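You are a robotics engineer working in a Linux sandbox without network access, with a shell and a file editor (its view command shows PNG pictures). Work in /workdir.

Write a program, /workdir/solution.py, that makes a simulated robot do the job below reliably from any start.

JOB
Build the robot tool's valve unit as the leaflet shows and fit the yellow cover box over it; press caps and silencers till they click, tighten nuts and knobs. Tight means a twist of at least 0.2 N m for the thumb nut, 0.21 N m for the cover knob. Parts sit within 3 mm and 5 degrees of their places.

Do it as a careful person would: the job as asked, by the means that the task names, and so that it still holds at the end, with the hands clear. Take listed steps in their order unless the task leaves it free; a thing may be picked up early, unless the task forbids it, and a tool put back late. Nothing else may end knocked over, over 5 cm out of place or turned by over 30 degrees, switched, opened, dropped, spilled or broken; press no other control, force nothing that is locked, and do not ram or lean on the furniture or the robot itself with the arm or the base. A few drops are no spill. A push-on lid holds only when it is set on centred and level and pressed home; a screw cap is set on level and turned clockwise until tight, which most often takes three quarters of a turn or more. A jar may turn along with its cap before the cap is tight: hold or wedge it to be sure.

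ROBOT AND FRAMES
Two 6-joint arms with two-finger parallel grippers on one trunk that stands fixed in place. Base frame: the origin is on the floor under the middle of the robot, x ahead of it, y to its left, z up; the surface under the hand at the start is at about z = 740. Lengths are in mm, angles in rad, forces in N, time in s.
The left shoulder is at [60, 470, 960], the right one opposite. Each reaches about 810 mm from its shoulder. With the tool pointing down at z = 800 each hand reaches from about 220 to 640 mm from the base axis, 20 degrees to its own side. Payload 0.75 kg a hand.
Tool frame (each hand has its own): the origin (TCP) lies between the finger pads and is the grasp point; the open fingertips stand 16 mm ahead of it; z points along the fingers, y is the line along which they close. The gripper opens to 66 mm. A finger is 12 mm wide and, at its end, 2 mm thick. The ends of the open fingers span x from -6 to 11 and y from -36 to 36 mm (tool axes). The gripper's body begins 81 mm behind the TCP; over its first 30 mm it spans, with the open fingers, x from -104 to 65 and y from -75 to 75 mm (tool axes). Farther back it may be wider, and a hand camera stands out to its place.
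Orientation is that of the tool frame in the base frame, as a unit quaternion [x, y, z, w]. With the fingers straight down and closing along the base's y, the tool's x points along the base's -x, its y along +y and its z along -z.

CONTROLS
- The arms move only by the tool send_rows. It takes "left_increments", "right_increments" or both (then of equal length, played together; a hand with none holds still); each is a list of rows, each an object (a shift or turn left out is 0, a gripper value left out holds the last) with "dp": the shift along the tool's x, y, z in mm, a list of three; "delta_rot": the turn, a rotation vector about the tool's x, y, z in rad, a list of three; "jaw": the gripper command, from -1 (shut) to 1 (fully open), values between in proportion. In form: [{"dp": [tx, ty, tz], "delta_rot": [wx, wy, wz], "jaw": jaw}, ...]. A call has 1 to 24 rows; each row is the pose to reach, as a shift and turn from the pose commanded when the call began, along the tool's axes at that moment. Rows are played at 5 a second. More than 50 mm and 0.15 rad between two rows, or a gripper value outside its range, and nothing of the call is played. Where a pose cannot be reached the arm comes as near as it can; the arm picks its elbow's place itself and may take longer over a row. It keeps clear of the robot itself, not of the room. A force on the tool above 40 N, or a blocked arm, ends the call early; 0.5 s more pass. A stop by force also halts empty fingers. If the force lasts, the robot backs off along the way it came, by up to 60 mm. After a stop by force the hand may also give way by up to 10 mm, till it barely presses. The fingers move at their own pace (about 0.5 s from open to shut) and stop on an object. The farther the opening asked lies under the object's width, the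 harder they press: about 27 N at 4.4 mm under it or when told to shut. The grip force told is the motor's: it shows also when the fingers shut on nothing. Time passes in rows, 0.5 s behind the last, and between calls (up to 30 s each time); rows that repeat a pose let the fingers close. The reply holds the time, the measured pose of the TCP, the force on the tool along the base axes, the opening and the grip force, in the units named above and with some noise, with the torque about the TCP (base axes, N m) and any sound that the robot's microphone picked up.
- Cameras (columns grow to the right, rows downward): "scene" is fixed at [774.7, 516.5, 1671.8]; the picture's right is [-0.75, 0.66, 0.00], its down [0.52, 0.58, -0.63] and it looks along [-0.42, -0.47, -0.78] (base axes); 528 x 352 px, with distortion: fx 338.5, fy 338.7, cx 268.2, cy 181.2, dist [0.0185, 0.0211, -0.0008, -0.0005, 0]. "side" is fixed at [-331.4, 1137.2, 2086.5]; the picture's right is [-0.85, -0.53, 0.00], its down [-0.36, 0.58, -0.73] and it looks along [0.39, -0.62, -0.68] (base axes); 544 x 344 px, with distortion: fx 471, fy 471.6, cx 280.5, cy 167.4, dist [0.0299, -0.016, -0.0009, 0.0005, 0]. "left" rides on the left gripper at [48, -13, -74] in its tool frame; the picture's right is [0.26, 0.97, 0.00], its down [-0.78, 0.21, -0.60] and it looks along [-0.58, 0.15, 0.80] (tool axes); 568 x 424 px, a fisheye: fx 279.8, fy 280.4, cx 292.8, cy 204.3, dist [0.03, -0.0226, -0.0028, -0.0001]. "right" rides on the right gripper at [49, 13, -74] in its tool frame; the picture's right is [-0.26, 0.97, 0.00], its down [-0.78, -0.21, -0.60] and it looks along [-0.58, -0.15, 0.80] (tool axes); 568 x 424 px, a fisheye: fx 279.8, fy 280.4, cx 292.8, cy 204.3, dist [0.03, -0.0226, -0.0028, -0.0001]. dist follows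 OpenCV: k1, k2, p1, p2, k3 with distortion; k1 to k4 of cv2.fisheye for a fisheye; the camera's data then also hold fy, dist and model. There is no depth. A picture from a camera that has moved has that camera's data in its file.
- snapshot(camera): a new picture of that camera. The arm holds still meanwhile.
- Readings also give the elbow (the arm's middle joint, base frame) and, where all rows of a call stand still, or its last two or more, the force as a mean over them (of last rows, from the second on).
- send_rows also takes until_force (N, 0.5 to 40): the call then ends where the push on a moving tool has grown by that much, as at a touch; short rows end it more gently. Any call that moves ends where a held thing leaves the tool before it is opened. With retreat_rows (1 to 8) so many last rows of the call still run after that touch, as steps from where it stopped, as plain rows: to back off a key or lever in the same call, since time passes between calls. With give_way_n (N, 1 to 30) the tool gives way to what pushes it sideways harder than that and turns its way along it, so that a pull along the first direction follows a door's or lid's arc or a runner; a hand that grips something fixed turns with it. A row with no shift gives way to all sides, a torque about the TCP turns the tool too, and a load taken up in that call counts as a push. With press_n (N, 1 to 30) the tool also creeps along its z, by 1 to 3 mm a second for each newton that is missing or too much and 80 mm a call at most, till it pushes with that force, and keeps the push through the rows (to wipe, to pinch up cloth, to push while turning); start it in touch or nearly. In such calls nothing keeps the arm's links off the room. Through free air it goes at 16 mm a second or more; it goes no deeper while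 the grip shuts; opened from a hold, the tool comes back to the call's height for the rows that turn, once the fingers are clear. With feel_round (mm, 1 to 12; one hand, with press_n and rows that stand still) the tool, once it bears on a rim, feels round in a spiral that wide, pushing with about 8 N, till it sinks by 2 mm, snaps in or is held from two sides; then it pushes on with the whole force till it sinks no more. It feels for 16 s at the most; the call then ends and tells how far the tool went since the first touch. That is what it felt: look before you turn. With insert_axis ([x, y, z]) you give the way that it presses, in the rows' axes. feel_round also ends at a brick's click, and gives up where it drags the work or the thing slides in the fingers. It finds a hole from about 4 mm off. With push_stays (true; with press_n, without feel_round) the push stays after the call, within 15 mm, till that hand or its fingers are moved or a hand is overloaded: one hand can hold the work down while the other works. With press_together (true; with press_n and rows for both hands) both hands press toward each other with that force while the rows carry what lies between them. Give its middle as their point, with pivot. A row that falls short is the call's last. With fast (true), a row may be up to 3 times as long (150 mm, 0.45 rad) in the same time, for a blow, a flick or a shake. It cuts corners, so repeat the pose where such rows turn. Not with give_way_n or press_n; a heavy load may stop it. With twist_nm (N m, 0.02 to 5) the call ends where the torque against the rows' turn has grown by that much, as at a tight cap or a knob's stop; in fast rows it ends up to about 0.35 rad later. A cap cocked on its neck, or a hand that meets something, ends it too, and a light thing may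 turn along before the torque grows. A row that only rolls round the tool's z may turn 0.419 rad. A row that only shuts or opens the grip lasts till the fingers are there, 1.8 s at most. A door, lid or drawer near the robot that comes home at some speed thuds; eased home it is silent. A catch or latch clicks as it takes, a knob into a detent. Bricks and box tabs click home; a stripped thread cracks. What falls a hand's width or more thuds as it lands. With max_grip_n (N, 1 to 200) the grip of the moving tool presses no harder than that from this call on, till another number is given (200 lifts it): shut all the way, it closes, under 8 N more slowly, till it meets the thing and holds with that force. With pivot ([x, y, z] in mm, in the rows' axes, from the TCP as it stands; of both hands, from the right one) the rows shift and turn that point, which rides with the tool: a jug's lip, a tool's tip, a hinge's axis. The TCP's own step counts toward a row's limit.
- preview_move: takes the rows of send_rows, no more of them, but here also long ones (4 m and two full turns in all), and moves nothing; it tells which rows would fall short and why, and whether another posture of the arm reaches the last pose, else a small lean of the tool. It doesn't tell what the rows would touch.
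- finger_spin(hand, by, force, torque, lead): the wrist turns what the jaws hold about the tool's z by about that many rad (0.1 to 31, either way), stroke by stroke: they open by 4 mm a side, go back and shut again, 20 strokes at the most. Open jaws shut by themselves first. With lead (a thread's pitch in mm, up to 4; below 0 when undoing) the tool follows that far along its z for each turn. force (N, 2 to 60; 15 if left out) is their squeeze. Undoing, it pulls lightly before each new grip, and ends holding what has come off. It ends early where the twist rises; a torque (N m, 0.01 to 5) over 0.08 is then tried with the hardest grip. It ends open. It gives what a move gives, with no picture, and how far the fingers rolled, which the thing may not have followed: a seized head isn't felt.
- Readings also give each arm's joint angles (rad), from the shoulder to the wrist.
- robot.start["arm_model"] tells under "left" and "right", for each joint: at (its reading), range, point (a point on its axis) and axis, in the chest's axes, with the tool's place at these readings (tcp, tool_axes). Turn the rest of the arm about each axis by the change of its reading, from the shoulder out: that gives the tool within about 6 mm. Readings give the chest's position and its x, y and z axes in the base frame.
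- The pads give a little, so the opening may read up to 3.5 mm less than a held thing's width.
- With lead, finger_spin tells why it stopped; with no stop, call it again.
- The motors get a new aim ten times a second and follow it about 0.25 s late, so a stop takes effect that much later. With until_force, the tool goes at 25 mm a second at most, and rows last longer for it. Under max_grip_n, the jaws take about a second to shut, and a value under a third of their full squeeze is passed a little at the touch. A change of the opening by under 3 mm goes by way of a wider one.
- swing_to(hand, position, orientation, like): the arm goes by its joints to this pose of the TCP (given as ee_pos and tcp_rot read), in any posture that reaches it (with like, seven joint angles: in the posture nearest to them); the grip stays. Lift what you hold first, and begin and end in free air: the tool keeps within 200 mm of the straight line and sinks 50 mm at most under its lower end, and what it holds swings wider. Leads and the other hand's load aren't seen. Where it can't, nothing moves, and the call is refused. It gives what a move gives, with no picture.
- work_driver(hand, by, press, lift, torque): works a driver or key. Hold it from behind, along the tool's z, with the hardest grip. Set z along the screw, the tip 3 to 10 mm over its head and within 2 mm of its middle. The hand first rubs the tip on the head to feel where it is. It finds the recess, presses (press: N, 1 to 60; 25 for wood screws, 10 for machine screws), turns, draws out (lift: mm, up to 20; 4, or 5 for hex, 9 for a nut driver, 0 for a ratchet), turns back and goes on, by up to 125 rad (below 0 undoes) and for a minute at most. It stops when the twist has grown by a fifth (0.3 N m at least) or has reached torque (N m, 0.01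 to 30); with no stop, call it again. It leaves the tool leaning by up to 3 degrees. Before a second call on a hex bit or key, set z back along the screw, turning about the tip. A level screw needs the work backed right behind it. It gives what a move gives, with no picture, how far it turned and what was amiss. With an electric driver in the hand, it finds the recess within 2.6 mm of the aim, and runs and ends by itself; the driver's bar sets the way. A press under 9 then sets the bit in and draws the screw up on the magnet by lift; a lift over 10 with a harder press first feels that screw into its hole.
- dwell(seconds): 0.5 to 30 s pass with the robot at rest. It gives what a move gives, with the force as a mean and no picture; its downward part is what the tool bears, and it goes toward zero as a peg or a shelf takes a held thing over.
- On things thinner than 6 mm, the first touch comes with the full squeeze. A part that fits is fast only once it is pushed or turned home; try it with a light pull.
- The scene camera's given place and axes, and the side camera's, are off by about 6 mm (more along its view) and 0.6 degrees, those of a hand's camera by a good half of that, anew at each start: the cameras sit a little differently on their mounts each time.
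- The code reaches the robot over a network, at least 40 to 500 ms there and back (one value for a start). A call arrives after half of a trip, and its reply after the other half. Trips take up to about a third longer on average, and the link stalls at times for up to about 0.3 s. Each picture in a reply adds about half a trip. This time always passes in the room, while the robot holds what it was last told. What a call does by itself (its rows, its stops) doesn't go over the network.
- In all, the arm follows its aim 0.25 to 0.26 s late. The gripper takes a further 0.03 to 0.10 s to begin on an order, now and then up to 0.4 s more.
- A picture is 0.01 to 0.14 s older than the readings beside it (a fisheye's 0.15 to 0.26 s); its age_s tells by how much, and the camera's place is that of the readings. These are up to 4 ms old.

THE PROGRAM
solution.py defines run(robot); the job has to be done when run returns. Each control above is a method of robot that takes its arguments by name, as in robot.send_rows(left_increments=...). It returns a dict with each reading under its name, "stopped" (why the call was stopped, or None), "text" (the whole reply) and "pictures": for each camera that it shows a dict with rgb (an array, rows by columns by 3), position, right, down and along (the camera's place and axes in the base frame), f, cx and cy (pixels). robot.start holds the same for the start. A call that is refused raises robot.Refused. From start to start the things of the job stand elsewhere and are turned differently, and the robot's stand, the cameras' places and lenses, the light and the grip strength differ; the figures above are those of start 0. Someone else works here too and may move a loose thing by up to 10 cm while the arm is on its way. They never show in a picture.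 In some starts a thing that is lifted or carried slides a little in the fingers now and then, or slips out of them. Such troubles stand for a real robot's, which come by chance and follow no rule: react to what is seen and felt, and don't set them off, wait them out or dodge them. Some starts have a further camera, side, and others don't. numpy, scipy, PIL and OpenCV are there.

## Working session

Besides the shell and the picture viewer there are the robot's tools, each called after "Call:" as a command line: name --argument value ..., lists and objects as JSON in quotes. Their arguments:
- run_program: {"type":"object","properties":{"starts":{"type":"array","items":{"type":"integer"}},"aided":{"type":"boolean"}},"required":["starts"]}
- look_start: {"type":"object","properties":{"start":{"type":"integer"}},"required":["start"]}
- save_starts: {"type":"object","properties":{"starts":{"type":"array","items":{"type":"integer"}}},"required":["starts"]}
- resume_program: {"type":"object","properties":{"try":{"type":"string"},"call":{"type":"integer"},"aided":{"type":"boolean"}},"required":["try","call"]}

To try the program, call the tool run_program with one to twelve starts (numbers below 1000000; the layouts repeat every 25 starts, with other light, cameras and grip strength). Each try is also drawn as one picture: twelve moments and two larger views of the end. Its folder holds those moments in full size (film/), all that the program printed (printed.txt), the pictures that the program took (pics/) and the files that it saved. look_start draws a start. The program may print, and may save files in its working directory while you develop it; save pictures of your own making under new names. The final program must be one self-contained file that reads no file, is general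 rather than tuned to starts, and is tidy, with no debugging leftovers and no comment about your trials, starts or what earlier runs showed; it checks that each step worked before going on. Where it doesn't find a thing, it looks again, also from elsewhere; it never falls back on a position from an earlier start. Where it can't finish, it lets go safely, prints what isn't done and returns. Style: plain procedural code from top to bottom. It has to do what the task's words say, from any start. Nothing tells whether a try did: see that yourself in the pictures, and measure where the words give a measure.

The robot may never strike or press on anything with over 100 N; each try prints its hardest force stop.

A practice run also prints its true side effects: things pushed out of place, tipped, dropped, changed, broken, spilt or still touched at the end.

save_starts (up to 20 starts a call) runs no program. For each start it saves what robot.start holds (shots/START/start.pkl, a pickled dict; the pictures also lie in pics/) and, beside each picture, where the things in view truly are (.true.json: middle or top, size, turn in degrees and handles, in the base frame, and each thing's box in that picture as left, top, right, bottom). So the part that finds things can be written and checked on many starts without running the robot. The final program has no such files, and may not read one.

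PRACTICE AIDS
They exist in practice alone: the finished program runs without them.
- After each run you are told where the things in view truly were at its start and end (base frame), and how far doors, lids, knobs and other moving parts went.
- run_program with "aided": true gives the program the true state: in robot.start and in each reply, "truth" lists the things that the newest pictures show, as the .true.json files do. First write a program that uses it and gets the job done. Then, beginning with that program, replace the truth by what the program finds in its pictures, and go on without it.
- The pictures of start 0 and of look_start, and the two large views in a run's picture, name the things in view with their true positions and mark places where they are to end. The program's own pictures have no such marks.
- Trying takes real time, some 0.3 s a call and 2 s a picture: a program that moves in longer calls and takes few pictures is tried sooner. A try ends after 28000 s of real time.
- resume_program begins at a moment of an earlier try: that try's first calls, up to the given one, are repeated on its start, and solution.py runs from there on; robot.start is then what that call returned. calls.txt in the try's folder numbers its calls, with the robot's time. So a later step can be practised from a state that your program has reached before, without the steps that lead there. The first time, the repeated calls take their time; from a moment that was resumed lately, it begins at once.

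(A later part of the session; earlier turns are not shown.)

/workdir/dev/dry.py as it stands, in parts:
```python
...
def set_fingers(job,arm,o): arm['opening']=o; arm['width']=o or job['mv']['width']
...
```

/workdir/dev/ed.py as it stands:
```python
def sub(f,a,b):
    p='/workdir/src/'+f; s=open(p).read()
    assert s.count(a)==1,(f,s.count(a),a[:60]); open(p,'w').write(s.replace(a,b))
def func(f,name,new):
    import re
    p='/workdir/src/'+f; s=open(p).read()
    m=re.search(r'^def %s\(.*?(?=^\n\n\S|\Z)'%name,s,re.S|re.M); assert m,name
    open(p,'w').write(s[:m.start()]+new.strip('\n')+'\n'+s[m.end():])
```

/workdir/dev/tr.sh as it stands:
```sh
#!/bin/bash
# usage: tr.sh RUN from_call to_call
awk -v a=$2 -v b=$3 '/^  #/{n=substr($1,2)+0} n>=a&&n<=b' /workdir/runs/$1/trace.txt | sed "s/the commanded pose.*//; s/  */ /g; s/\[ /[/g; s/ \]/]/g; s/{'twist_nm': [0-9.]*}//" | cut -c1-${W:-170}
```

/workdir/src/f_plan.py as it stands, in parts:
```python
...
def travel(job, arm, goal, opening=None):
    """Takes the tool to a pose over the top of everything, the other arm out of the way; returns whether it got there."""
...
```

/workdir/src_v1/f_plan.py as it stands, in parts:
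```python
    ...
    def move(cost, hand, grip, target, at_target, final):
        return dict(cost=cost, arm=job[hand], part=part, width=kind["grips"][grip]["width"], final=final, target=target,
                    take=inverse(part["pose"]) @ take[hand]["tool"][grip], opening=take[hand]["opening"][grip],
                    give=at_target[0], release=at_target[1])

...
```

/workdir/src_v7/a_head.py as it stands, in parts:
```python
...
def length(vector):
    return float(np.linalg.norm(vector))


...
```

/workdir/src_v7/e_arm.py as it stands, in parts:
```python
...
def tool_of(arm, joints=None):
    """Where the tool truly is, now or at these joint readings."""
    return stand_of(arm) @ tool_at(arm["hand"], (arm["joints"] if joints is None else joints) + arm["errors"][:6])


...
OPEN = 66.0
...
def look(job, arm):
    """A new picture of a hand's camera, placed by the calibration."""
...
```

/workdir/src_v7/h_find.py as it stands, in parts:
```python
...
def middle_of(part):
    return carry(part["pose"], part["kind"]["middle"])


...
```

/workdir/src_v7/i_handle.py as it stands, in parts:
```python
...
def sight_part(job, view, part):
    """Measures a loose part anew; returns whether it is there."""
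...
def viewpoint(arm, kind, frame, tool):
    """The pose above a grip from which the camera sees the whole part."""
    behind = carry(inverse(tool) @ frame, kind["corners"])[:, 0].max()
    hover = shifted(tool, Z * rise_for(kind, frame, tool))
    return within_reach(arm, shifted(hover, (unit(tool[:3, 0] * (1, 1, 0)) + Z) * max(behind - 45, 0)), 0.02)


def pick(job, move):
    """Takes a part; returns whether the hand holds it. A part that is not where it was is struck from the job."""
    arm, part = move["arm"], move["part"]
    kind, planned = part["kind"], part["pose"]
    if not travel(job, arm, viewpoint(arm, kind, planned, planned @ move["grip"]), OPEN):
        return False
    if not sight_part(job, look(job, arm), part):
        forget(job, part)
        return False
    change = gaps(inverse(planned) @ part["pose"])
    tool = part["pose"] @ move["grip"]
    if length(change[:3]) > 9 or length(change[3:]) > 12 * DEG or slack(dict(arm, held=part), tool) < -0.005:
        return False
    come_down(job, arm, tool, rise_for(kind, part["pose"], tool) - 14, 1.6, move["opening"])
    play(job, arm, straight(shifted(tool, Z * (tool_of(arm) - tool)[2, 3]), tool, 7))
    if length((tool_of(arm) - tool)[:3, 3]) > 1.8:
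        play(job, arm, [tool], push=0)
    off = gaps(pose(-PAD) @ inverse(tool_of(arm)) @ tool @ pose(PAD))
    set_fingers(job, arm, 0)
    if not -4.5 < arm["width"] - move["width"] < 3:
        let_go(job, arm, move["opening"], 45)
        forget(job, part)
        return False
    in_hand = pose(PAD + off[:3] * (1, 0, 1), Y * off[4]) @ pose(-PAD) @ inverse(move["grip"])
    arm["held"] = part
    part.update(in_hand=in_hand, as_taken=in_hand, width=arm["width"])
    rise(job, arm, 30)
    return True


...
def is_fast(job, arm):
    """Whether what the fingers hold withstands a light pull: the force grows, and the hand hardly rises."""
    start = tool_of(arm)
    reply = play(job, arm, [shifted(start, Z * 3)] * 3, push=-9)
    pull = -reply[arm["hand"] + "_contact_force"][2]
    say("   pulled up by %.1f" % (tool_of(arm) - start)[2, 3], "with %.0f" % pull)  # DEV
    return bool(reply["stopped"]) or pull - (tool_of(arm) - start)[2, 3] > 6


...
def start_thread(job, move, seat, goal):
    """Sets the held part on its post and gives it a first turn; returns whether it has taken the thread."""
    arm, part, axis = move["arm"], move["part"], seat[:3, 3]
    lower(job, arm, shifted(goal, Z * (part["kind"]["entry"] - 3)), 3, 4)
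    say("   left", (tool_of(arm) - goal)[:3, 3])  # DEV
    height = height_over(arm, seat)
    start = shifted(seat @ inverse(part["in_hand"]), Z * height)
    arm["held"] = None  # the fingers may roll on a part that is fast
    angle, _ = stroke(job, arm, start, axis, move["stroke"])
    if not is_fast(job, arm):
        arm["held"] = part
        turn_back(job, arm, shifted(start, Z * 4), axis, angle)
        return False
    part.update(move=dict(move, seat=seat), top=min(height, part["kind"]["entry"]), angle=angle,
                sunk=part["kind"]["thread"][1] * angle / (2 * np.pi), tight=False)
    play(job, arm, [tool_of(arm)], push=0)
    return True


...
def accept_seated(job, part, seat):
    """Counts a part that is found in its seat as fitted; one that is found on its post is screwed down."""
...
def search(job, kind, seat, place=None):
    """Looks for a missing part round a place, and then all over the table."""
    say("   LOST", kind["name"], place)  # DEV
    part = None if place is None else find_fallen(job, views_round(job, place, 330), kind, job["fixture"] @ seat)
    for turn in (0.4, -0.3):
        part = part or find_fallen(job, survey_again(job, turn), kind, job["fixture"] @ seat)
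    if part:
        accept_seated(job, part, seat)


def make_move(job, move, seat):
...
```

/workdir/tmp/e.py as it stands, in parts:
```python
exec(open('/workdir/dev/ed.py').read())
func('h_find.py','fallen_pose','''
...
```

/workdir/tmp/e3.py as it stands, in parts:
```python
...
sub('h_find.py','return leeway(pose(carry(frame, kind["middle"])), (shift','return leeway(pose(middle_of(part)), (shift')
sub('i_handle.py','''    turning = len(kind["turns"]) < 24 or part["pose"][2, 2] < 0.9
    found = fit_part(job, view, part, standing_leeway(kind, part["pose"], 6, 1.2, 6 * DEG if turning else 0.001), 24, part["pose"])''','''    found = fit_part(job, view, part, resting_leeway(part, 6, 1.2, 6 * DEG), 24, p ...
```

```bash
cd /workdir && W=220 dev/tr.sh 027_start511 630 640 | grep -v "^ fit\|^ fixture"; W=200 dev/tr.sh 027_start517 275 295 | cut -c1-200;  W=200 dev/tr.sh 027_start508 84 90 | cut -c1-200
```

```text
 #630 t=1432 r 20 start_thread/stroke [472.4 -106.3 888.6] off [-0.6 -2.6 -1.6] 1.2 deg F [-18. -16. 5.] Tz 0.08 w 27.0 g 31.0  
 rolled 2.7 narrower 0.0 False
 #631 t=1434 r 3 start_thread/is_fast [472.2 -106.6 889.3] off [-0.2 -0.3 -2.3] 0.2 deg F [12. 10. 4.] Tz 0.0 w 26.9 g 30.9 stopped in row 3 (right hand): the force on the tool passed its limit at 40 N (the readings are 
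 pulled up by 0.7 with -4
 #632 t=1434 r 1 seat_part/start_thread [471.9 -106.6 889.4] off [-0.3 -0. 0.1] 0.1 deg F [-12. -10. -13.] Tz -0.04 w 26.9 g 30.8 
 #633 t=1436 r 1 t/screw_down/set_fingers [472.9 -106.1 890.7] off [0.7 0.5 1.4] 0.4 deg F [8. 7. -4.] Tz -0.01 w 39.2 g 0.1 
 #634 t=1440 r 16 screw_down/turn_back [474.5 -103.6 902.4] off [1. 0.2 9.6] 1.3 deg F [18. 16. -2.] Tz 0.02 w 39.2 g 0.0 {'fast': True} 
 #635 t=1441 r 5 screw_down/come_down [474.3 -102.5 892.6] off [0.7 1.3 3.8] 0.7 deg F [2. 2. 5.] Tz 0.0 w 39.2 g 0.1 
 #636 t=1443 r 4 screw_down/come_down [473.6 -105. 886.8] off [0. -1.2 -2.] 0.3 deg F [5. 5. 4.] Tz 0.02 w 39.2 g 0.1 
 #637 t=1444 r 1 t/screw_down/set_fingers [473.6 -105.1 886.6] off [0. -1.3 -2.2] 0.5 deg F [-9. -8. -0.] Tz 0.02 w 29.0 g 31.0 
 #638 t=1450 r 24 screw_down/stroke [471.9 -106. 885.9] off [-1.7 -2.2 -2.9] 136.7 deg F [-15. -13. 2.] Tz 0.09 w 28.6 g 31.3  
 #639 t=1454 r 20 screw_down/stroke [472.5 -104.5 885.5] off [-1.1 -0.7 -3.3] 0.6 deg F [5. 5. -1.] Tz 0.03 w 28.5 g 30.6  
 rolled 1.3 narrower 0.5 False
 stroke 5.24 False sunk 2.1 height 3.0
 #640 t=1456 r 1 t/screw_down/set_fingers [472.5 -104.5 885.5] off [-1.1 -0.7 -3.3] 0.6 deg F [0. 0. 0.] Tz 0.02 w 39.8 g 0.1 
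 #275 t=650 l 3 let_go/rise [411.9 74.1 874.8] off [-0.1 0. -2.2] 0.5 deg F [-0. 0. -8.] Tz -0.02 w 36.3 g 0.1 
CHECKPOINT 275 cpu 109 real 1157
== plan thumb nut right cost 11.5 REGRIP w 26 tilt 40>40 [589. -16. 740.] [270. -250. 740.] 42.0 42.0 stroke 0
 #276 t=658 l 24 travel/travel [288.7 499.4 1009.5] off [-1.3 -0.6 -0.5] 0.6 deg F [10. 2. 4.] Tz -0.01 w 36.3 g 0.0 
 #277 t=664 r 24 pick/travel [584.8 -20.6 834.4] off [-0.7 1.8 42.] 0.5 deg F [2. 0. 4.] Tz 0.19 w 66.2 g 0.1 
 #278 t=665 r 3 pick/travel [585.3 -20. 797.2] off [-0.2 2.5 4.8] 0.2 deg F [-12. -7. 4.] Tz 0.2 w 66.2 g 0.1 
 #279 picture 48 right
 fit thumb nut 0.41 11 [0.11 -1.06 0.01 0. 0. -0.] [0.58 0.45 1.19 0.4 0.4 0.06]
 fit thumb nut 0.41 11 [0.11 -1.06 0.01 0. 0. -0.] [0.58 0.45 1.19 0.4 0.4 0.06]
 fit thumb nut 0.41 best
 support -0.26 1890.0
 LOST thumb nut [588.53 -16.05 747.5]
 #280 t=671 r 24 <genexpr>/travel [509.5 -67.6 930.7] off [24.3 21.9 -27.1] 36.4 deg F [15. 10. -2.] Tz -0.08 w 66.2 g 0.0 
 #281 t=673 r 7 <genexpr>/travel [486.8 -91.7 955.4] off [1.5 -2.2 -2.3] 0.6 deg F [14. 12. -0.] Tz -0.05 w 66.2 g 0.0 
 #282 picture 49 right
 #283 t=676 r 10 <genexpr>/travel [412.2 11.8 920.8] off [-1.5 2.9 2.9] 0.6 deg F [-7. -13. -1.] Tz 0.07 w 66.2 g 0.0 
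 #284 picture 50 right
 #285 t=682 r 19 <genexpr>/travel [568.9 -145.7 957.6] off [1.5 -4.7 -0.1] 0.7 deg F [-21. -11. -5.] Tz -0.17 w 66.2 g 0.0 
 #286 picture 51 right
 rough [588.16 -17.74 748.14] mean 3.0 1098.0
 #287 t=685 r 9 <genexpr>/travel [549. -44.2 846.4] off [-4. 1.2 -2.7] 0.8 deg F [4. 3. 4.] Tz 0.03 w 66.2 g 0.1 
 #288 picture 52 right
 #289 t=689 r 13 <genexpr>/travel [491.3 -59. 902.6] off [-0. -0.7 -2.7] 0.6 deg F [23. 22. 0.] Tz 0.02 w 66.2 g 0.0 
 #290 picture 53 right
 #291 t=695 r 24 <genexpr>/travel [586.1 -72.6 944.4] off [1.2 -1.1 146.4] 0.5 deg F [16. 8. -1.] Tz 0.18 w 66.2 g 0.1 
 #292 t=697 r 7 <genexpr>/travel [588.2 -70.6 804.4] off [3.3 0.8 6.3] 0.8 deg F [-13. -7. 6.] Tz 0.29 w 66.2 g 0.1 
 #293 picture 54 right
 close [587.81 -18.21 747.52] tilt 0 mean 3.0 share 0.90 False
== plan thumb nut right cost 9.4 final w 26 tilt 30>30 [588. -18. 740.] [413. -79. 824.] 42.0 36.0 stroke 165
 #294 t=705 r 21 pick/travel [582.3 -20.8 794.4] off [-1.1 0.7 -1.1] 0.1 deg F [2. 2. 4.] Tz 0.03 w 66.2 g 0.1 
 #295 picture 55 right
 fit thumb nut 0.85 39 [-0.42 -0.05 -0.33 -0.01 0.02 -0.] [0.93 0.57 0.96 0.4 0.4 0.06]
 fit thumb nut 0.85 39 [-0.42 -0.05 -0.33 -0.01 0.02 -0.] [0.93 0.57 0.96 0.4 0.4 0.06]
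 fit thumb nut 0.85 best
 support 3.02 2511.0
 #84 t=195 l 3 let_go/rise [480.3 -74.9 836.8] off [-0.2 1.2 -4.1] 0.6 deg F [2. -2. -8.] Tz 0.04 w 24.5 g 0.1 
== plan knob right cost 18.5 REGRIP w 29 tilt 27>27 [553. 1. 740.] [290. -30. 740.] 38.0 45.0 stroke 0
 #85 t=216 l 24 travel/travel [394.2 443.5 1021.5] off [104.2 -56.5 11.5] 13.2 deg F [10. -2. 2.] Tz 0.02 w 24.5 g 0.1 
 #86 t=218 l 6 travel/travel [290.2 499.6 1010.6] off [0.2 -0.4 0.6] 0.2 deg F [9. -0. 2.] Tz 0.03 w 24.5 g 0.1 
 #87 t=224 r 24 pick/travel [569. -175. 939.] off [21.4 -171.8 141.4] 54.5 deg F [-13. -7. -1.] Tz 0.01 w 65.9 g 0.1 
 #88 t=227 r 14 pick/travel [543.5 -2.3 796.6] off [-4.1 1. -1.] 0.6 deg F [-5. -5. 4.] Tz 0.02 w 65.9 g 0.1 
 #89 picture 26 right
 fit knob 0.82 37 [0.44 0.02 0.34 0.01 -0. -0.5] [0.24 0.31 1.01 0.4 0.4 2.59]
 fit knob 0.82 37 [0.44 0.02 0.34 0.01 -0. -0.5] [0.24 0.31 1.01 0.4 0.4 2.59]
 fit knob 0.51 21 [0.2 0.03 0.07 0. 0. 0.36] [0.3 0.36 1.13 0.4 0.4 4.94]
 fit knob 0.51 21 [0.2 0.03 0.07 0. 0. 0.36] [0.3 0.36 1.13 0.4 0.4 4.94]
 fit knob 0.82 37 [0.14 0.05 0.11 0. 0. 2.59] [0.24 0.28 0.98 0.4 0.4 2.97]
 fit knob 0.82 37 [0.14 0.05 0.11 0. 0. 2.59] [0.24 0.28 0.98 0.4 0.4 2.97]
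 fit knob 0.37 15 [-0.9 -0.99 -0.04 0. -0. 0.47] [0.39 0.38 1.12 0.4 0.4 4.16]
 fit knob 0.37 15 [-0.9 -0.99 -0.04 0. -0. 0.47] [0.39 0.38 1.12 0.4 0.4 4.16]
 fit knob 0.82 best
 support 1.26 3249.0
 #90 t=230 r 5 pick/come_down [550.3 -6.4 781.8] off [2.4 -3.2 -2.2] 0.6 deg F [-2. -2. 4.] Tz 0.07 w 37.9 g 0.0 
```

```bash
cd /workdir && python dev/sheet.py 027_start517 48-48 && ls runs/027_start517/v | head -5; cat dev/sheet.py
```

```text
000.pkl
001.pkl
002.pkl
003.pkl
004.pkl
import sys,cv2,pickle,os,numpy as np
sys.path.insert(0,'/workdir/dev'); from cam import tile
run=sys.argv[1]; ims=[]; crop=os.environ.get('CROP')
for a in sys.argv[2:]:
    r=run
    if ':' in a: r,a=a.split(':')
    for n in (range(int(a.split('-')[0]),int(a.split('-')[1])+1) if '-' in a else [int(a)]):
        f=f'/workdir/runs/{r}/v/{n:03d}'
        if not os.path.exists(f+'.pkl'): continue
        im=cv2.imread(f+'.png')[:,:,::-1] if os.path.exists(f+'.png') and not os.environ.get('RAW') else pickle.load(open(f+'.pkl','rb'))['picture']['rgb']
        im=(255*(im/255.)**.75).astype(np.uint8)
        if crop: x0,y0,x1,y1=map(int,crop.split(',')); im=im[y0:y1,x0:x1]
        im=np.ascontiguousarray(im); cv2.putText(im,str(n),(4,16),0,.55,(255,255,0),2); ims.append(im)
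n=int(os.environ.get('N',3)); tile(ims,n,'/workdir/tmp/a.png',float(os.environ.get('K',1)))
```

View /workdir/tmp/a.png

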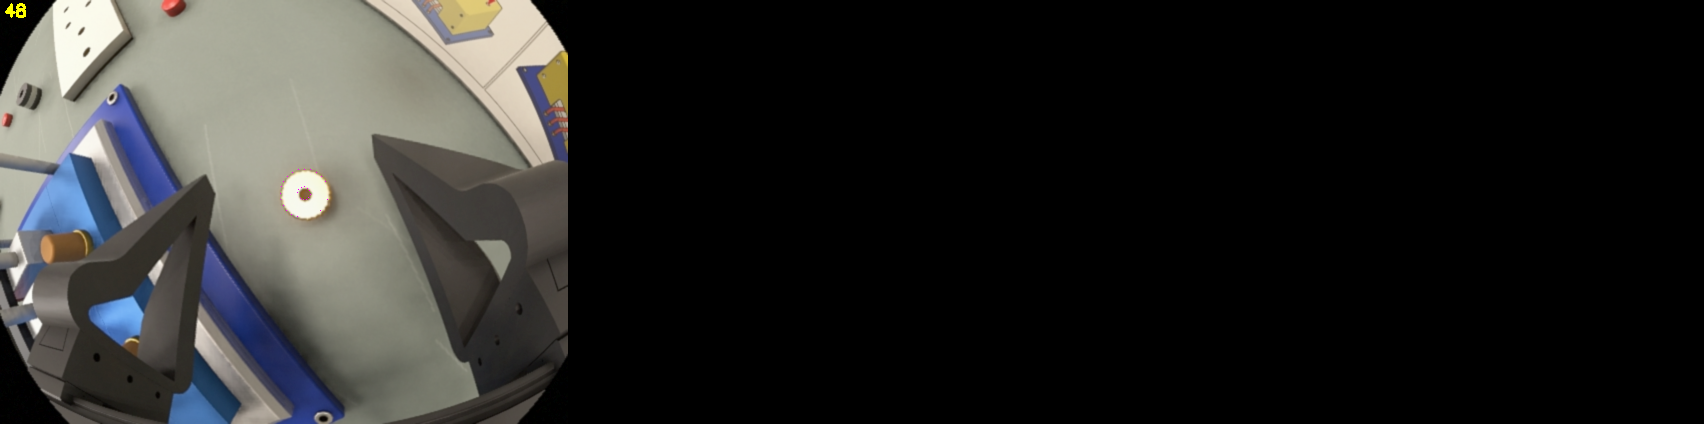

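```bash
cd /workdir && cut -c1-200 src/c_colours.py; cat src/d_vision.py
```

```text
# The paints' colours relative to the table's: paint, weight, middle and spread of (brightness, redness, blueness).
COLOURS = [
    (TABLE, 0.85, (0.06, 0.02, 0.03), (0.14, 0.14, 0.17)),
    (TABLE, 0.15, (-0.35, 0.10, 0.10), (0.25, 0.20, 0.25)),
    (BLACK, 0.40, (-1.29, 0.42, 0.33), (0.32, 0.38, 0.52)),
    (BLACK, 0.28, (-0.62, 1.03, 0.63), (0.21, 0.17, 0.27)),
    (BLACK, 0.27, (-0.85, 0.65, 1.01), (0.23, 0.19, 0.26)),
    (BLACK, 0.05, (-0.80, 1.50, -2.0), (0.35, 0.30, 0.70)),
    (METAL, 1.00, (0.31, 1.10, 0.69), (0.26, 0.24, 0.30)),
    (MIRROR, 0.26, (-0.40, -0.38, 2.28), (0.22, 0.65, 0.38)),
    (MIRROR, 0.37, (-0.17, 0.06, 0.11), (0.16, 0.30, 0.27)),
    (MIRROR, 0.37, (-0.14, 0.75, 0.81), (0.28, 0.28, 0.68)),
    (WHITE, 1.00, (0.52, 1.00, 0.60), (0.18, 0.38, 0.38)),
    (RED, 0.43, (-0.12, 3.59, -2.06), (0.22, 0.18, 0.32)),
    (RED, 0.57, (-0.19, 3.54, -0.31), (0.36, 0.26, 0.42)),
    (ORANGE, 1.00, (-0.38, 2.73, -2.37), (0.33, 0.16, 0.19)),
    (BRASS, 0.74, (-0.22, 2.40, -2.87), (0.38, 0.22, 0.15)),
    (BRASS, 0.26, (-0.14, 1.45, -2.40), (0.71, 0.59, 0.36)),
    (BRASS, 0.05, (0.45, 0.80, -1.50), (0.20, 0.30, 0.90)),
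    (GREEN, 1.00, (-0.41, -2.86, -2.51), (0.36, 0.20, 0.20)),
    (YELLOW, 1.00, (0.08, 2.04, -3.38), (0.24, 0.18, 0.15)),
    (NAVY, 1.00, (-0.33, -1.36, 3.46), (0.24, 0.62, 0.22)),
    (BLUE, 1.00, (-0.14, -2.49, 3.07), (0.30, 0.18, 0.16)),
    (HOLE, 0.50, (-2.00, 0.27, 0.19), (0.80, 0.40, 0.50)),
    (HOLE, 0.50, (-1.41, -2.03, 3.17), (0.28, 0.30, 0.20)),
    (BORE, 0.25, (-1.15, 3.25, -0.40), (0.30, 0.25, 0.35)),
]
COLOUR_LOW, COLOUR_STEP, COLOUR_CELLS = np.float32([-2.4, -3.4, -3.8]), np.float32([0.14, 0.15, 0.15]), (24, 51, 52)
COLOUR_GRID = COLOUR_LOW + COLOUR_STEP * np.indices(COLOUR_CELLS).reshape(3, -1).T

# ------------------------------------------------------------------ pictures

def project(view, points):
    """Pixels of points in the base frame."""
    local = (points - view["pose"][:3, 3]) @ view["pose"][:3, :3]
    k = view["dist"]
    off = np.hypot(local[..., 0], local[..., 1]) + 1e-9
    angle = np.arctan2(off, local[..., 2])
    if view["model"] == "fisheye":
        square = np.minimum(angle, 1.3) ** 2
        bent = angle * (1 + square * (k[0] + square * (k[1] + square * (k[2] + square * k[3]))))
    else:
        flat = np.tan(np.minimum(angle, 1.2))
        bent = flat * (1 + flat ** 2 * (k[0] + flat ** 2 * k[1]))
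    return local[..., :2] * (bent / off)[..., None] * view["focal"] + view["centre"]


def rays(view, pixels):
    """Unit directions in the base frame through pixels of a hand camera."""
    flat = (pixels - view["centre"]) / view["focal"]
    k = view["dist"]
    bent = np.hypot(flat[..., 0], flat[..., 1]) + 1e-9
    angle = bent
    for _ in range(4):
        square = np.minimum(angle, 1.3) ** 2
        angle = bent / (1 + square * (k[0] + square * (k[1] + square * (k[2] + square * k[3]))))
    local = np.concatenate([flat * (np.sin(angle) / bent)[..., None], np.cos(angle)[..., None]], -1)
    return local @ view["pose"][:3, :3].T


def on_table(view, ways):
    """Whether rays from the camera end on the table."""
    eye = view["pose"][:3, 3]
    ends = eye + ways * ((TABLE_Z - eye[2]) / np.minimum(ways[..., 2], -1e-3))[..., None]
    return ((ends[..., :2] > view["span"][0]) & (ends[..., :2] < view["span"][1])).all(-1)


def in_picture(view, pixels, margin=3):
    rows, columns = view["rgb"].shape[:2]
    return ((pixels > margin).all(-1) & (pixels < (columns - 1 - margin, rows - 1 - margin)).all(-1)
            & (np.linalg.norm(pixels - view["centre"], axis=-1) < 1.03 * view["focal"][0] - margin))


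def colour_table():
    """The chance of each paint in every cell of a grid over brightness, redness and blueness."""
    density = np.full((len(COLOUR_GRID), OTHER + 1), 1e-5, np.float32)
    density[:, OTHER] = 0.004
    for paint, weight, middle, spread in COLOURS:
        density[:, paint] += weight / np.prod(spread) * (1 + (((COLOUR_GRID - middle) / spread) ** 2).sum(1) / 5) ** -4 / 14
    return density / density.sum(1, keepdims=True)


CHANCE = colour_table()
LIKENESS = np.sqrt(CHANCE / CHANCE.max(1, keepdims=True))
LIKENESS[:, OTHER] = 0.7
LIKENESS[:, HOLE] = np.maximum(LIKENESS[:, HOLE], np.clip(-0.3 - COLOUR_GRID[:, 0], 0, 0.8))
PASSES_FOR = np.eye(OTHER + 1, dtype=np.float32)
PASSES_FOR[[WHITE, METAL, BORE], [METAL, WHITE, RED]] = 1, 1, 0.6
PASSES_FOR[[TABLE, METAL, WHITE, BLACK], MIRROR] = 0.6, 0.6, 0.4, 0.1
ODDS = np.log(CHANCE @ PASSES_FOR + 0.04)
ODDS[:, OTHER] = -0.5


def colour_features(rgb, table_colour):
    """Brightness, redness and blueness, all relative to the table's colour."""
    red, green, blue = np.moveaxis(rgb / np.float32(table_colour), -1, 0)
    mean = (red + green + blue) / 3
    return np.stack([np.log(mean + 0.05)] + [np.arcsinh(20 * (tint - green) / (mean + 0.3)) for tint in (red, blue)], -1)


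def lens(picture, frame):
    return dict(pose=frame, model=picture["model"], dist=picture["dist"],
                focal=np.array([picture["f"], picture["fy"]]), centre=np.array([picture["cx"], picture["cy"]]))


def make_view(picture, frame, span, former_table):
    """A picture with its lens, its pose, and the colour cell of every pixel."""
    smooth = cv2.GaussianBlur(picture["rgb"].astype(np.float32), (0, 0), 0.6)
    view = dict(lens(picture, frame), rgb=np.uint8(smooth + 0.5), span=span)
    pixels = np.mgrid[0:smooth.shape[1]:5, 0:smooth.shape[0]:5].reshape(2, -1).T
    colours = smooth[pixels[:, 1], pixels[:, 0]] + 1
    tint = colours[:, [0, 2]] / colours[:, 1:2]
    usable = on_table(view, rays(view, pixels)) & (colours[:, 1] > 62) & (colours[:, 1] < 245)
    if former_table is None:
        usable &= (abs(tint - (0.95, 0.92)) < 0.25).all(1)
        former_table = np.median(colours[usable], 0)
    usable &= (abs(tint - former_table[[0, 2]] / former_table[1]) < 0.035).all(1)
    view["table"] = np.median(colours[usable], 0) if usable.sum() > 200 else former_table
    cell = np.round((colour_features(smooth, view["table"]) - COLOUR_LOW) / COLOUR_STEP).astype(int)
    view["cell"] = np.ravel_multi_index(np.moveaxis(cell, -1, 0), COLOUR_CELLS, mode="clip").astype(np.uint16)
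    return view


def cells_at(view, pixels):
    return view["cell"][tuple(np.clip(pixels[..., 1 - k] + 0.5, 0, view["cell"].shape[k] - 1).astype(int) for k in (0, 1))]


def trace(view, scene, way):
    """What rays from the camera meet of a scene, a list of (model, pose): depth, paint and index in the scene."""
    eye = view["pose"][:3, 3]
    depth = np.full(len(way), np.inf)
    paint = np.where(on_table(view, way), TABLE, OTHER)
    owner = np.full(len(way), -1)
    for index, (model, frame) in enumerate(scene):
        own_way, own_eye = way @ frame[:3, :3], (eye - frame[:3, 3]) @ frame[:3, :3]
        for piece in model:
            to_middle = piece["middle"] - own_eye
            clear = to_middle @ to_middle - piece["radius"] ** 2
            near = np.nonzero(own_way @ to_middle > (np.sqrt(clear) if clear > 0 else -np.inf))[0]
            if len(near):
                slope = own_way[near] @ piece["planes"][:, :3].T + 1e-12
                reach = -(piece["planes"][:, :3] @ own_eye + piece["planes"][:, 3]) / slope
                entries = np.where(slope < 0, reach, -np.inf)
                enter = entries.max(1)
                hit = (enter < np.where(slope > 0, reach, np.inf).min(1)) & (enter > 0) & (enter < depth[near])
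                depth[near[hit]], paint[near[hit]], owner[near[hit]] = enter[hit], piece["paint"], index
                if piece["paint"] == METAL:
                    upright = piece["planes"][entries[hit].argmax(1), :3] @ frame[2, :3] < 0.6
                    paint[near[hit][upright]] = MIRROR
    return depth, paint, owner


def outline(view, model, frame, around, spacing=3.0):
    """The model's edges that the picture should show, with the paints on their two sides."""
    eye = view["pose"][:3, 3]
    own_eye = (eye - frame[:3, 3]) @ frame[:3, :3]
    points, ways = [np.zeros((0, 3))], [np.zeros((0, 3))]
    tags = [np.zeros((0, 2), int)]  # DEV
    for piece in model:
        if piece["edged"]:
            front = (piece["planes"][:, :3] @ own_eye + piece["planes"][:, 3] > 0)[piece["faces"]]
            shown = (front[:, 0] != front[:, 1]) | (front.all(1) & piece["sharp"])
            points.append(piece["points"][shown])
            ways.append(piece["ways"][shown])
            tags.append(np.c_[np.full(shown.sum(), [id(p) for p in model].index(id(piece))), np.nonzero(shown)[0]])  # DEV
    points, ways = np.concatenate(points), np.concatenate(ways)
    pixels = project(view, carry(frame, points))
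    along = project(view, carry(frame, points + 0.2 * ways)) - pixels
    normals = unit(along)[:, ::-1] * (1, -1)
    steep = np.linalg.norm(along, axis=1) * np.linalg.norm(points - own_eye, axis=1) < 0.04 * view["focal"][0]
    keep = np.nonzero(in_picture(view, pixels) & ~steep)[0]
    keep = keep[np.unique(np.floor(pixels[keep] / spacing) @ (1, 1000), return_index=True)[1]]
    points, pixels, normals = points[keep], pixels[keep], normals[keep]
    sides = np.concatenate([pixels - 1.3 * normals, pixels + 1.3 * normals])
    depth, paint, owner = (each.reshape(2, -1) for each in trace(view, [(model, frame)] + around, rays(view, sides)))
    distance = np.linalg.norm(points - own_eye, axis=1)
    seen = (depth.min(0) > 0.975 * distance - 1) & ((owner == 0) & (depth < 1.025 * distance + 1)).any(0)
    crease = (paint[0] == paint[1]) & (abs(np.minimum(depth[0], 1e4) - np.minimum(depth[1], 1e4)) < 0.05 * distance)
    seen &= ~crease | (paint[0] != BLACK)
    return dict(points=points[seen], normals=normals[seen], paints=paint.T[seen], crease=crease[seen],
                tags=np.concatenate(tags)[keep][seen],  # DEV
                )


def match_edges(view, edges, frame, reach):
    """For each edge point the likeliest step in the picture along its normal, and how clear that is."""
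    pixels = project(view, carry(frame, edges["points"]))
    offsets = np.arange(-reach - 2.5, reach + 2.6, 0.5)
    line = pixels[:, None] + offsets[:, None] * edges["normals"][:, None]
    beside = edges["normals"][:, None, ::-1] * (1, -1)
    rgb = view["rgb"].astype(np.float32)
    profile = sum(cv2.remap(rgb, (line + k * beside).astype(np.float32), None, cv2.INTER_LINEAR) for k in (-1, 0, 1)) / 3
    step = np.linalg.norm(profile[:, 2:] - profile[:, :-2], axis=2)[:, 3:-3]
    cells = cells_at(view, line)
    before = LIKENESS[cells[:, :-8], edges["paints"][:, :1]]
    after = LIKENESS[cells[:, 8:], edges["paints"][:, 1:]]
    contrast = step / (profile[:, 4:-4].mean(2) + 40)
    merit = (contrast / (contrast + 0.08) * (0.15 + before) * (0.15 + after))[:, 1:-1]
    peak = (step[:, 1:-1] >= step[:, :-2]) & (step[:, 1:-1] > step[:, 2:]) & (contrast[:, 1:-1] > 0.02)
    best = np.argmax(merit * peak * np.exp(-0.7 * (offsets[5:-5] / reach) ** 2), 1)
    each = np.arange(len(best))
    low, top, high = (step[each, best + k] for k in range(3))
    offset = offsets[5:-5][best] + 0.25 * np.clip((high - low) / np.maximum(2 * top - low - high, 1e-6), -1, 1)
    return pixels + offset[:, None] * edges["normals"], np.minimum((merit * peak)[each, best] / 0.5, 1)


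def leeway(frame, shift, turn):
    """How far a fit may stray: along and about the axes of a frame."""
    return dict(frame=frame, spread=np.concatenate([np.broadcast_to(shift, 3), np.broadcast_to(turn, 3)]))


def fit(view, model, frame, around, prior, reaches=(7, 3.5, 2), expected=None):
    """Moves a model's pose till its edges lie on those of the picture.

    Returns the pose, the share of the edges that were found, their number, and the pose's uncertainty.
    """
    axes, spread = prior["frame"], prior["spread"]
    base = inverse(axes) @ (frame if expected is None else expected)
    start = inverse(axes) @ frame @ inverse(base)
    state = np.concatenate([start[:3, 3], turn_of(start)])
    nudges = np.diag([0.05] * 3 + [5e-4] * 3)
    result = dict(pose=frame, share=0.0, count=0, edge_count=0, doubt=np.diag(spread ** 2))
    for reach in reaches:
        edges = outline(view, model, frame, around)
        if len(edges["points"]) < 6:
            return dict(result, share=0.0, count=0)
        target, clear = match_edges(view, edges, frame, reach)
        trust = clear * np.where(edges["crease"], 0.4, 1.0)
        for scale in np.geomspace(reach / 2, max(reach / 6, 0.5), 4):
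            frames = np.array([axes @ pose(s[:3], s[3:]) @ base for s in np.vstack([state, state + nudges])])
            points = edges["points"] @ frames[:, :3, :3].transpose(0, 2, 1) + frames[:, None, :3, 3]
            miss = ((project(view, points) - target) * edges["normals"]).sum(-1)
            slope = (miss[1:] - miss[0]) / np.diag(nudges)[:, None]
            weight = trust / (1 + (miss[0] / scale) ** 2) ** 2 / (2.5 * scale) ** 2
            normal = (slope * weight) @ slope.T + np.diag(spread ** -2.0)
            state = state - np.linalg.solve(normal, slope @ (weight * miss[0]) + state / spread ** 2)
        frame = axes @ pose(state[:3], state[3:]) @ base
        found = np.minimum(2 * clear, 1) * (abs(miss[0]) < 1.2)
        worth = np.where(edges["crease"], 0.3, 1.0)
        result = dict(pose=frame, share=float(found @ worth / worth.sum()), count=int(found.sum()), edge_count=len(found),
                      doubt=np.linalg.inv(normal), strayed=length(state / spread))
        result.update(edges=edges, target=target, weight=weight, miss=miss[0], clear=clear)  # DEV
    return result


def best_shift(view, model, frame, around, reach):
    """The shift in the picture, up to reach pixels, at which the model's edges meet the right paints."""
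    edges = outline(view, model, frame, around, spacing=4.0)
    use = np.nonzero(edges["paints"][:, 0] != edges["paints"][:, 1])[0]
    use = use[::1 + len(use) // 300]
    if len(use) < 6:
        return np.zeros(2), 0.0
    pixels, normals = project(view, carry(frame, edges["points"][use])), edges["normals"][use]
    best, score = np.zeros(2), 0.0
    for step, span in ((3, reach), (1, 3)):
        shifts = best + np.mgrid[-span:span + 1:step, -span:span + 1:step].reshape(2, -1).T
        gap = normals * (1 + 0.6 * step)
        scores = (LIKENESS[cells_at(view, pixels - gap + shifts[:, None]), edges["paints"][use, 0]]
                  * LIKENESS[cells_at(view, pixels + gap + shifts[:, None]), edges["paints"][use, 1]]).mean(1)
        scores *= 1 - 0.1 * (shifts ** 2).sum(1) / reach ** 2
        best, score = shifts[np.argmax(scores)], float(scores.max())
    return best, score
```

```bash
cd /workdir && python - <<'E'
exec(open('dev/ed.py').read())
sub('i_handle.py','''    kind, planned = part["kind"], part["pose"]
    if not travel(job, arm, viewpoint(arm, kind, planned, planned @ move["grip"]), OPEN):
        return False
    if not sight_part(job, look(job, arm), part):
''','''    kind, planned, confirmed = part["kind"], part["pose"], part.pop("confirmed", False)
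    if not travel(job, arm, viewpoint(arm, kind, planned, planned @ move["grip"]), OPEN):
        return False
    if not sight_part(job, look(job, arm), part) and not confirmed:
''')
sub('i_handle.py','''    """Takes a part; returns whether the hand holds it. A part that is not where it was is struck from the job."""
''','''    """Takes a part; returns whether the hand holds it.

    A part that does not show where it was is struck from the job, unless a search has just confirmed it there: glare can hide it.
    """
''')
sub('i_handle.py','''    """Looks for a missing part round a place, and then all over the table."""''','''    """Looks for a missing part round the place where it was last, and then all over the table."""''')
sub('i_handle.py','''    if part:
        accept_seated(job, part, seat)
''','''    if part:
        part["confirmed"] = place is not None and length(middle_of(part) - place) < 5
        accept_seated(job, part, seat)
''')
sub('i_handle.py','''    if not is_fast(job, arm):
        arm["held"] = part
        turn_back''','''    if not is_fast(job, arm):
        arm["held"] = part
        set_fingers(job, arm, 0)
        turn_back''')
sub('i_handle.py','''    return bool(reply["stopped"]) or pull - (tool_of(arm) - start)[2, 3] > 6
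''','''    return arm["width"] > 5 and (bool(reply["stopped"]) or pull - (tool_of(arm) - start)[2, 3] > 6)
''')
E
python dev/build.py && rm -rf src_v8 && cp -r src src_v8 && df -h /workdir | tail -1
```

```text
2166 lines
/dev/vda        252G  8.6G   73G  11% /
```

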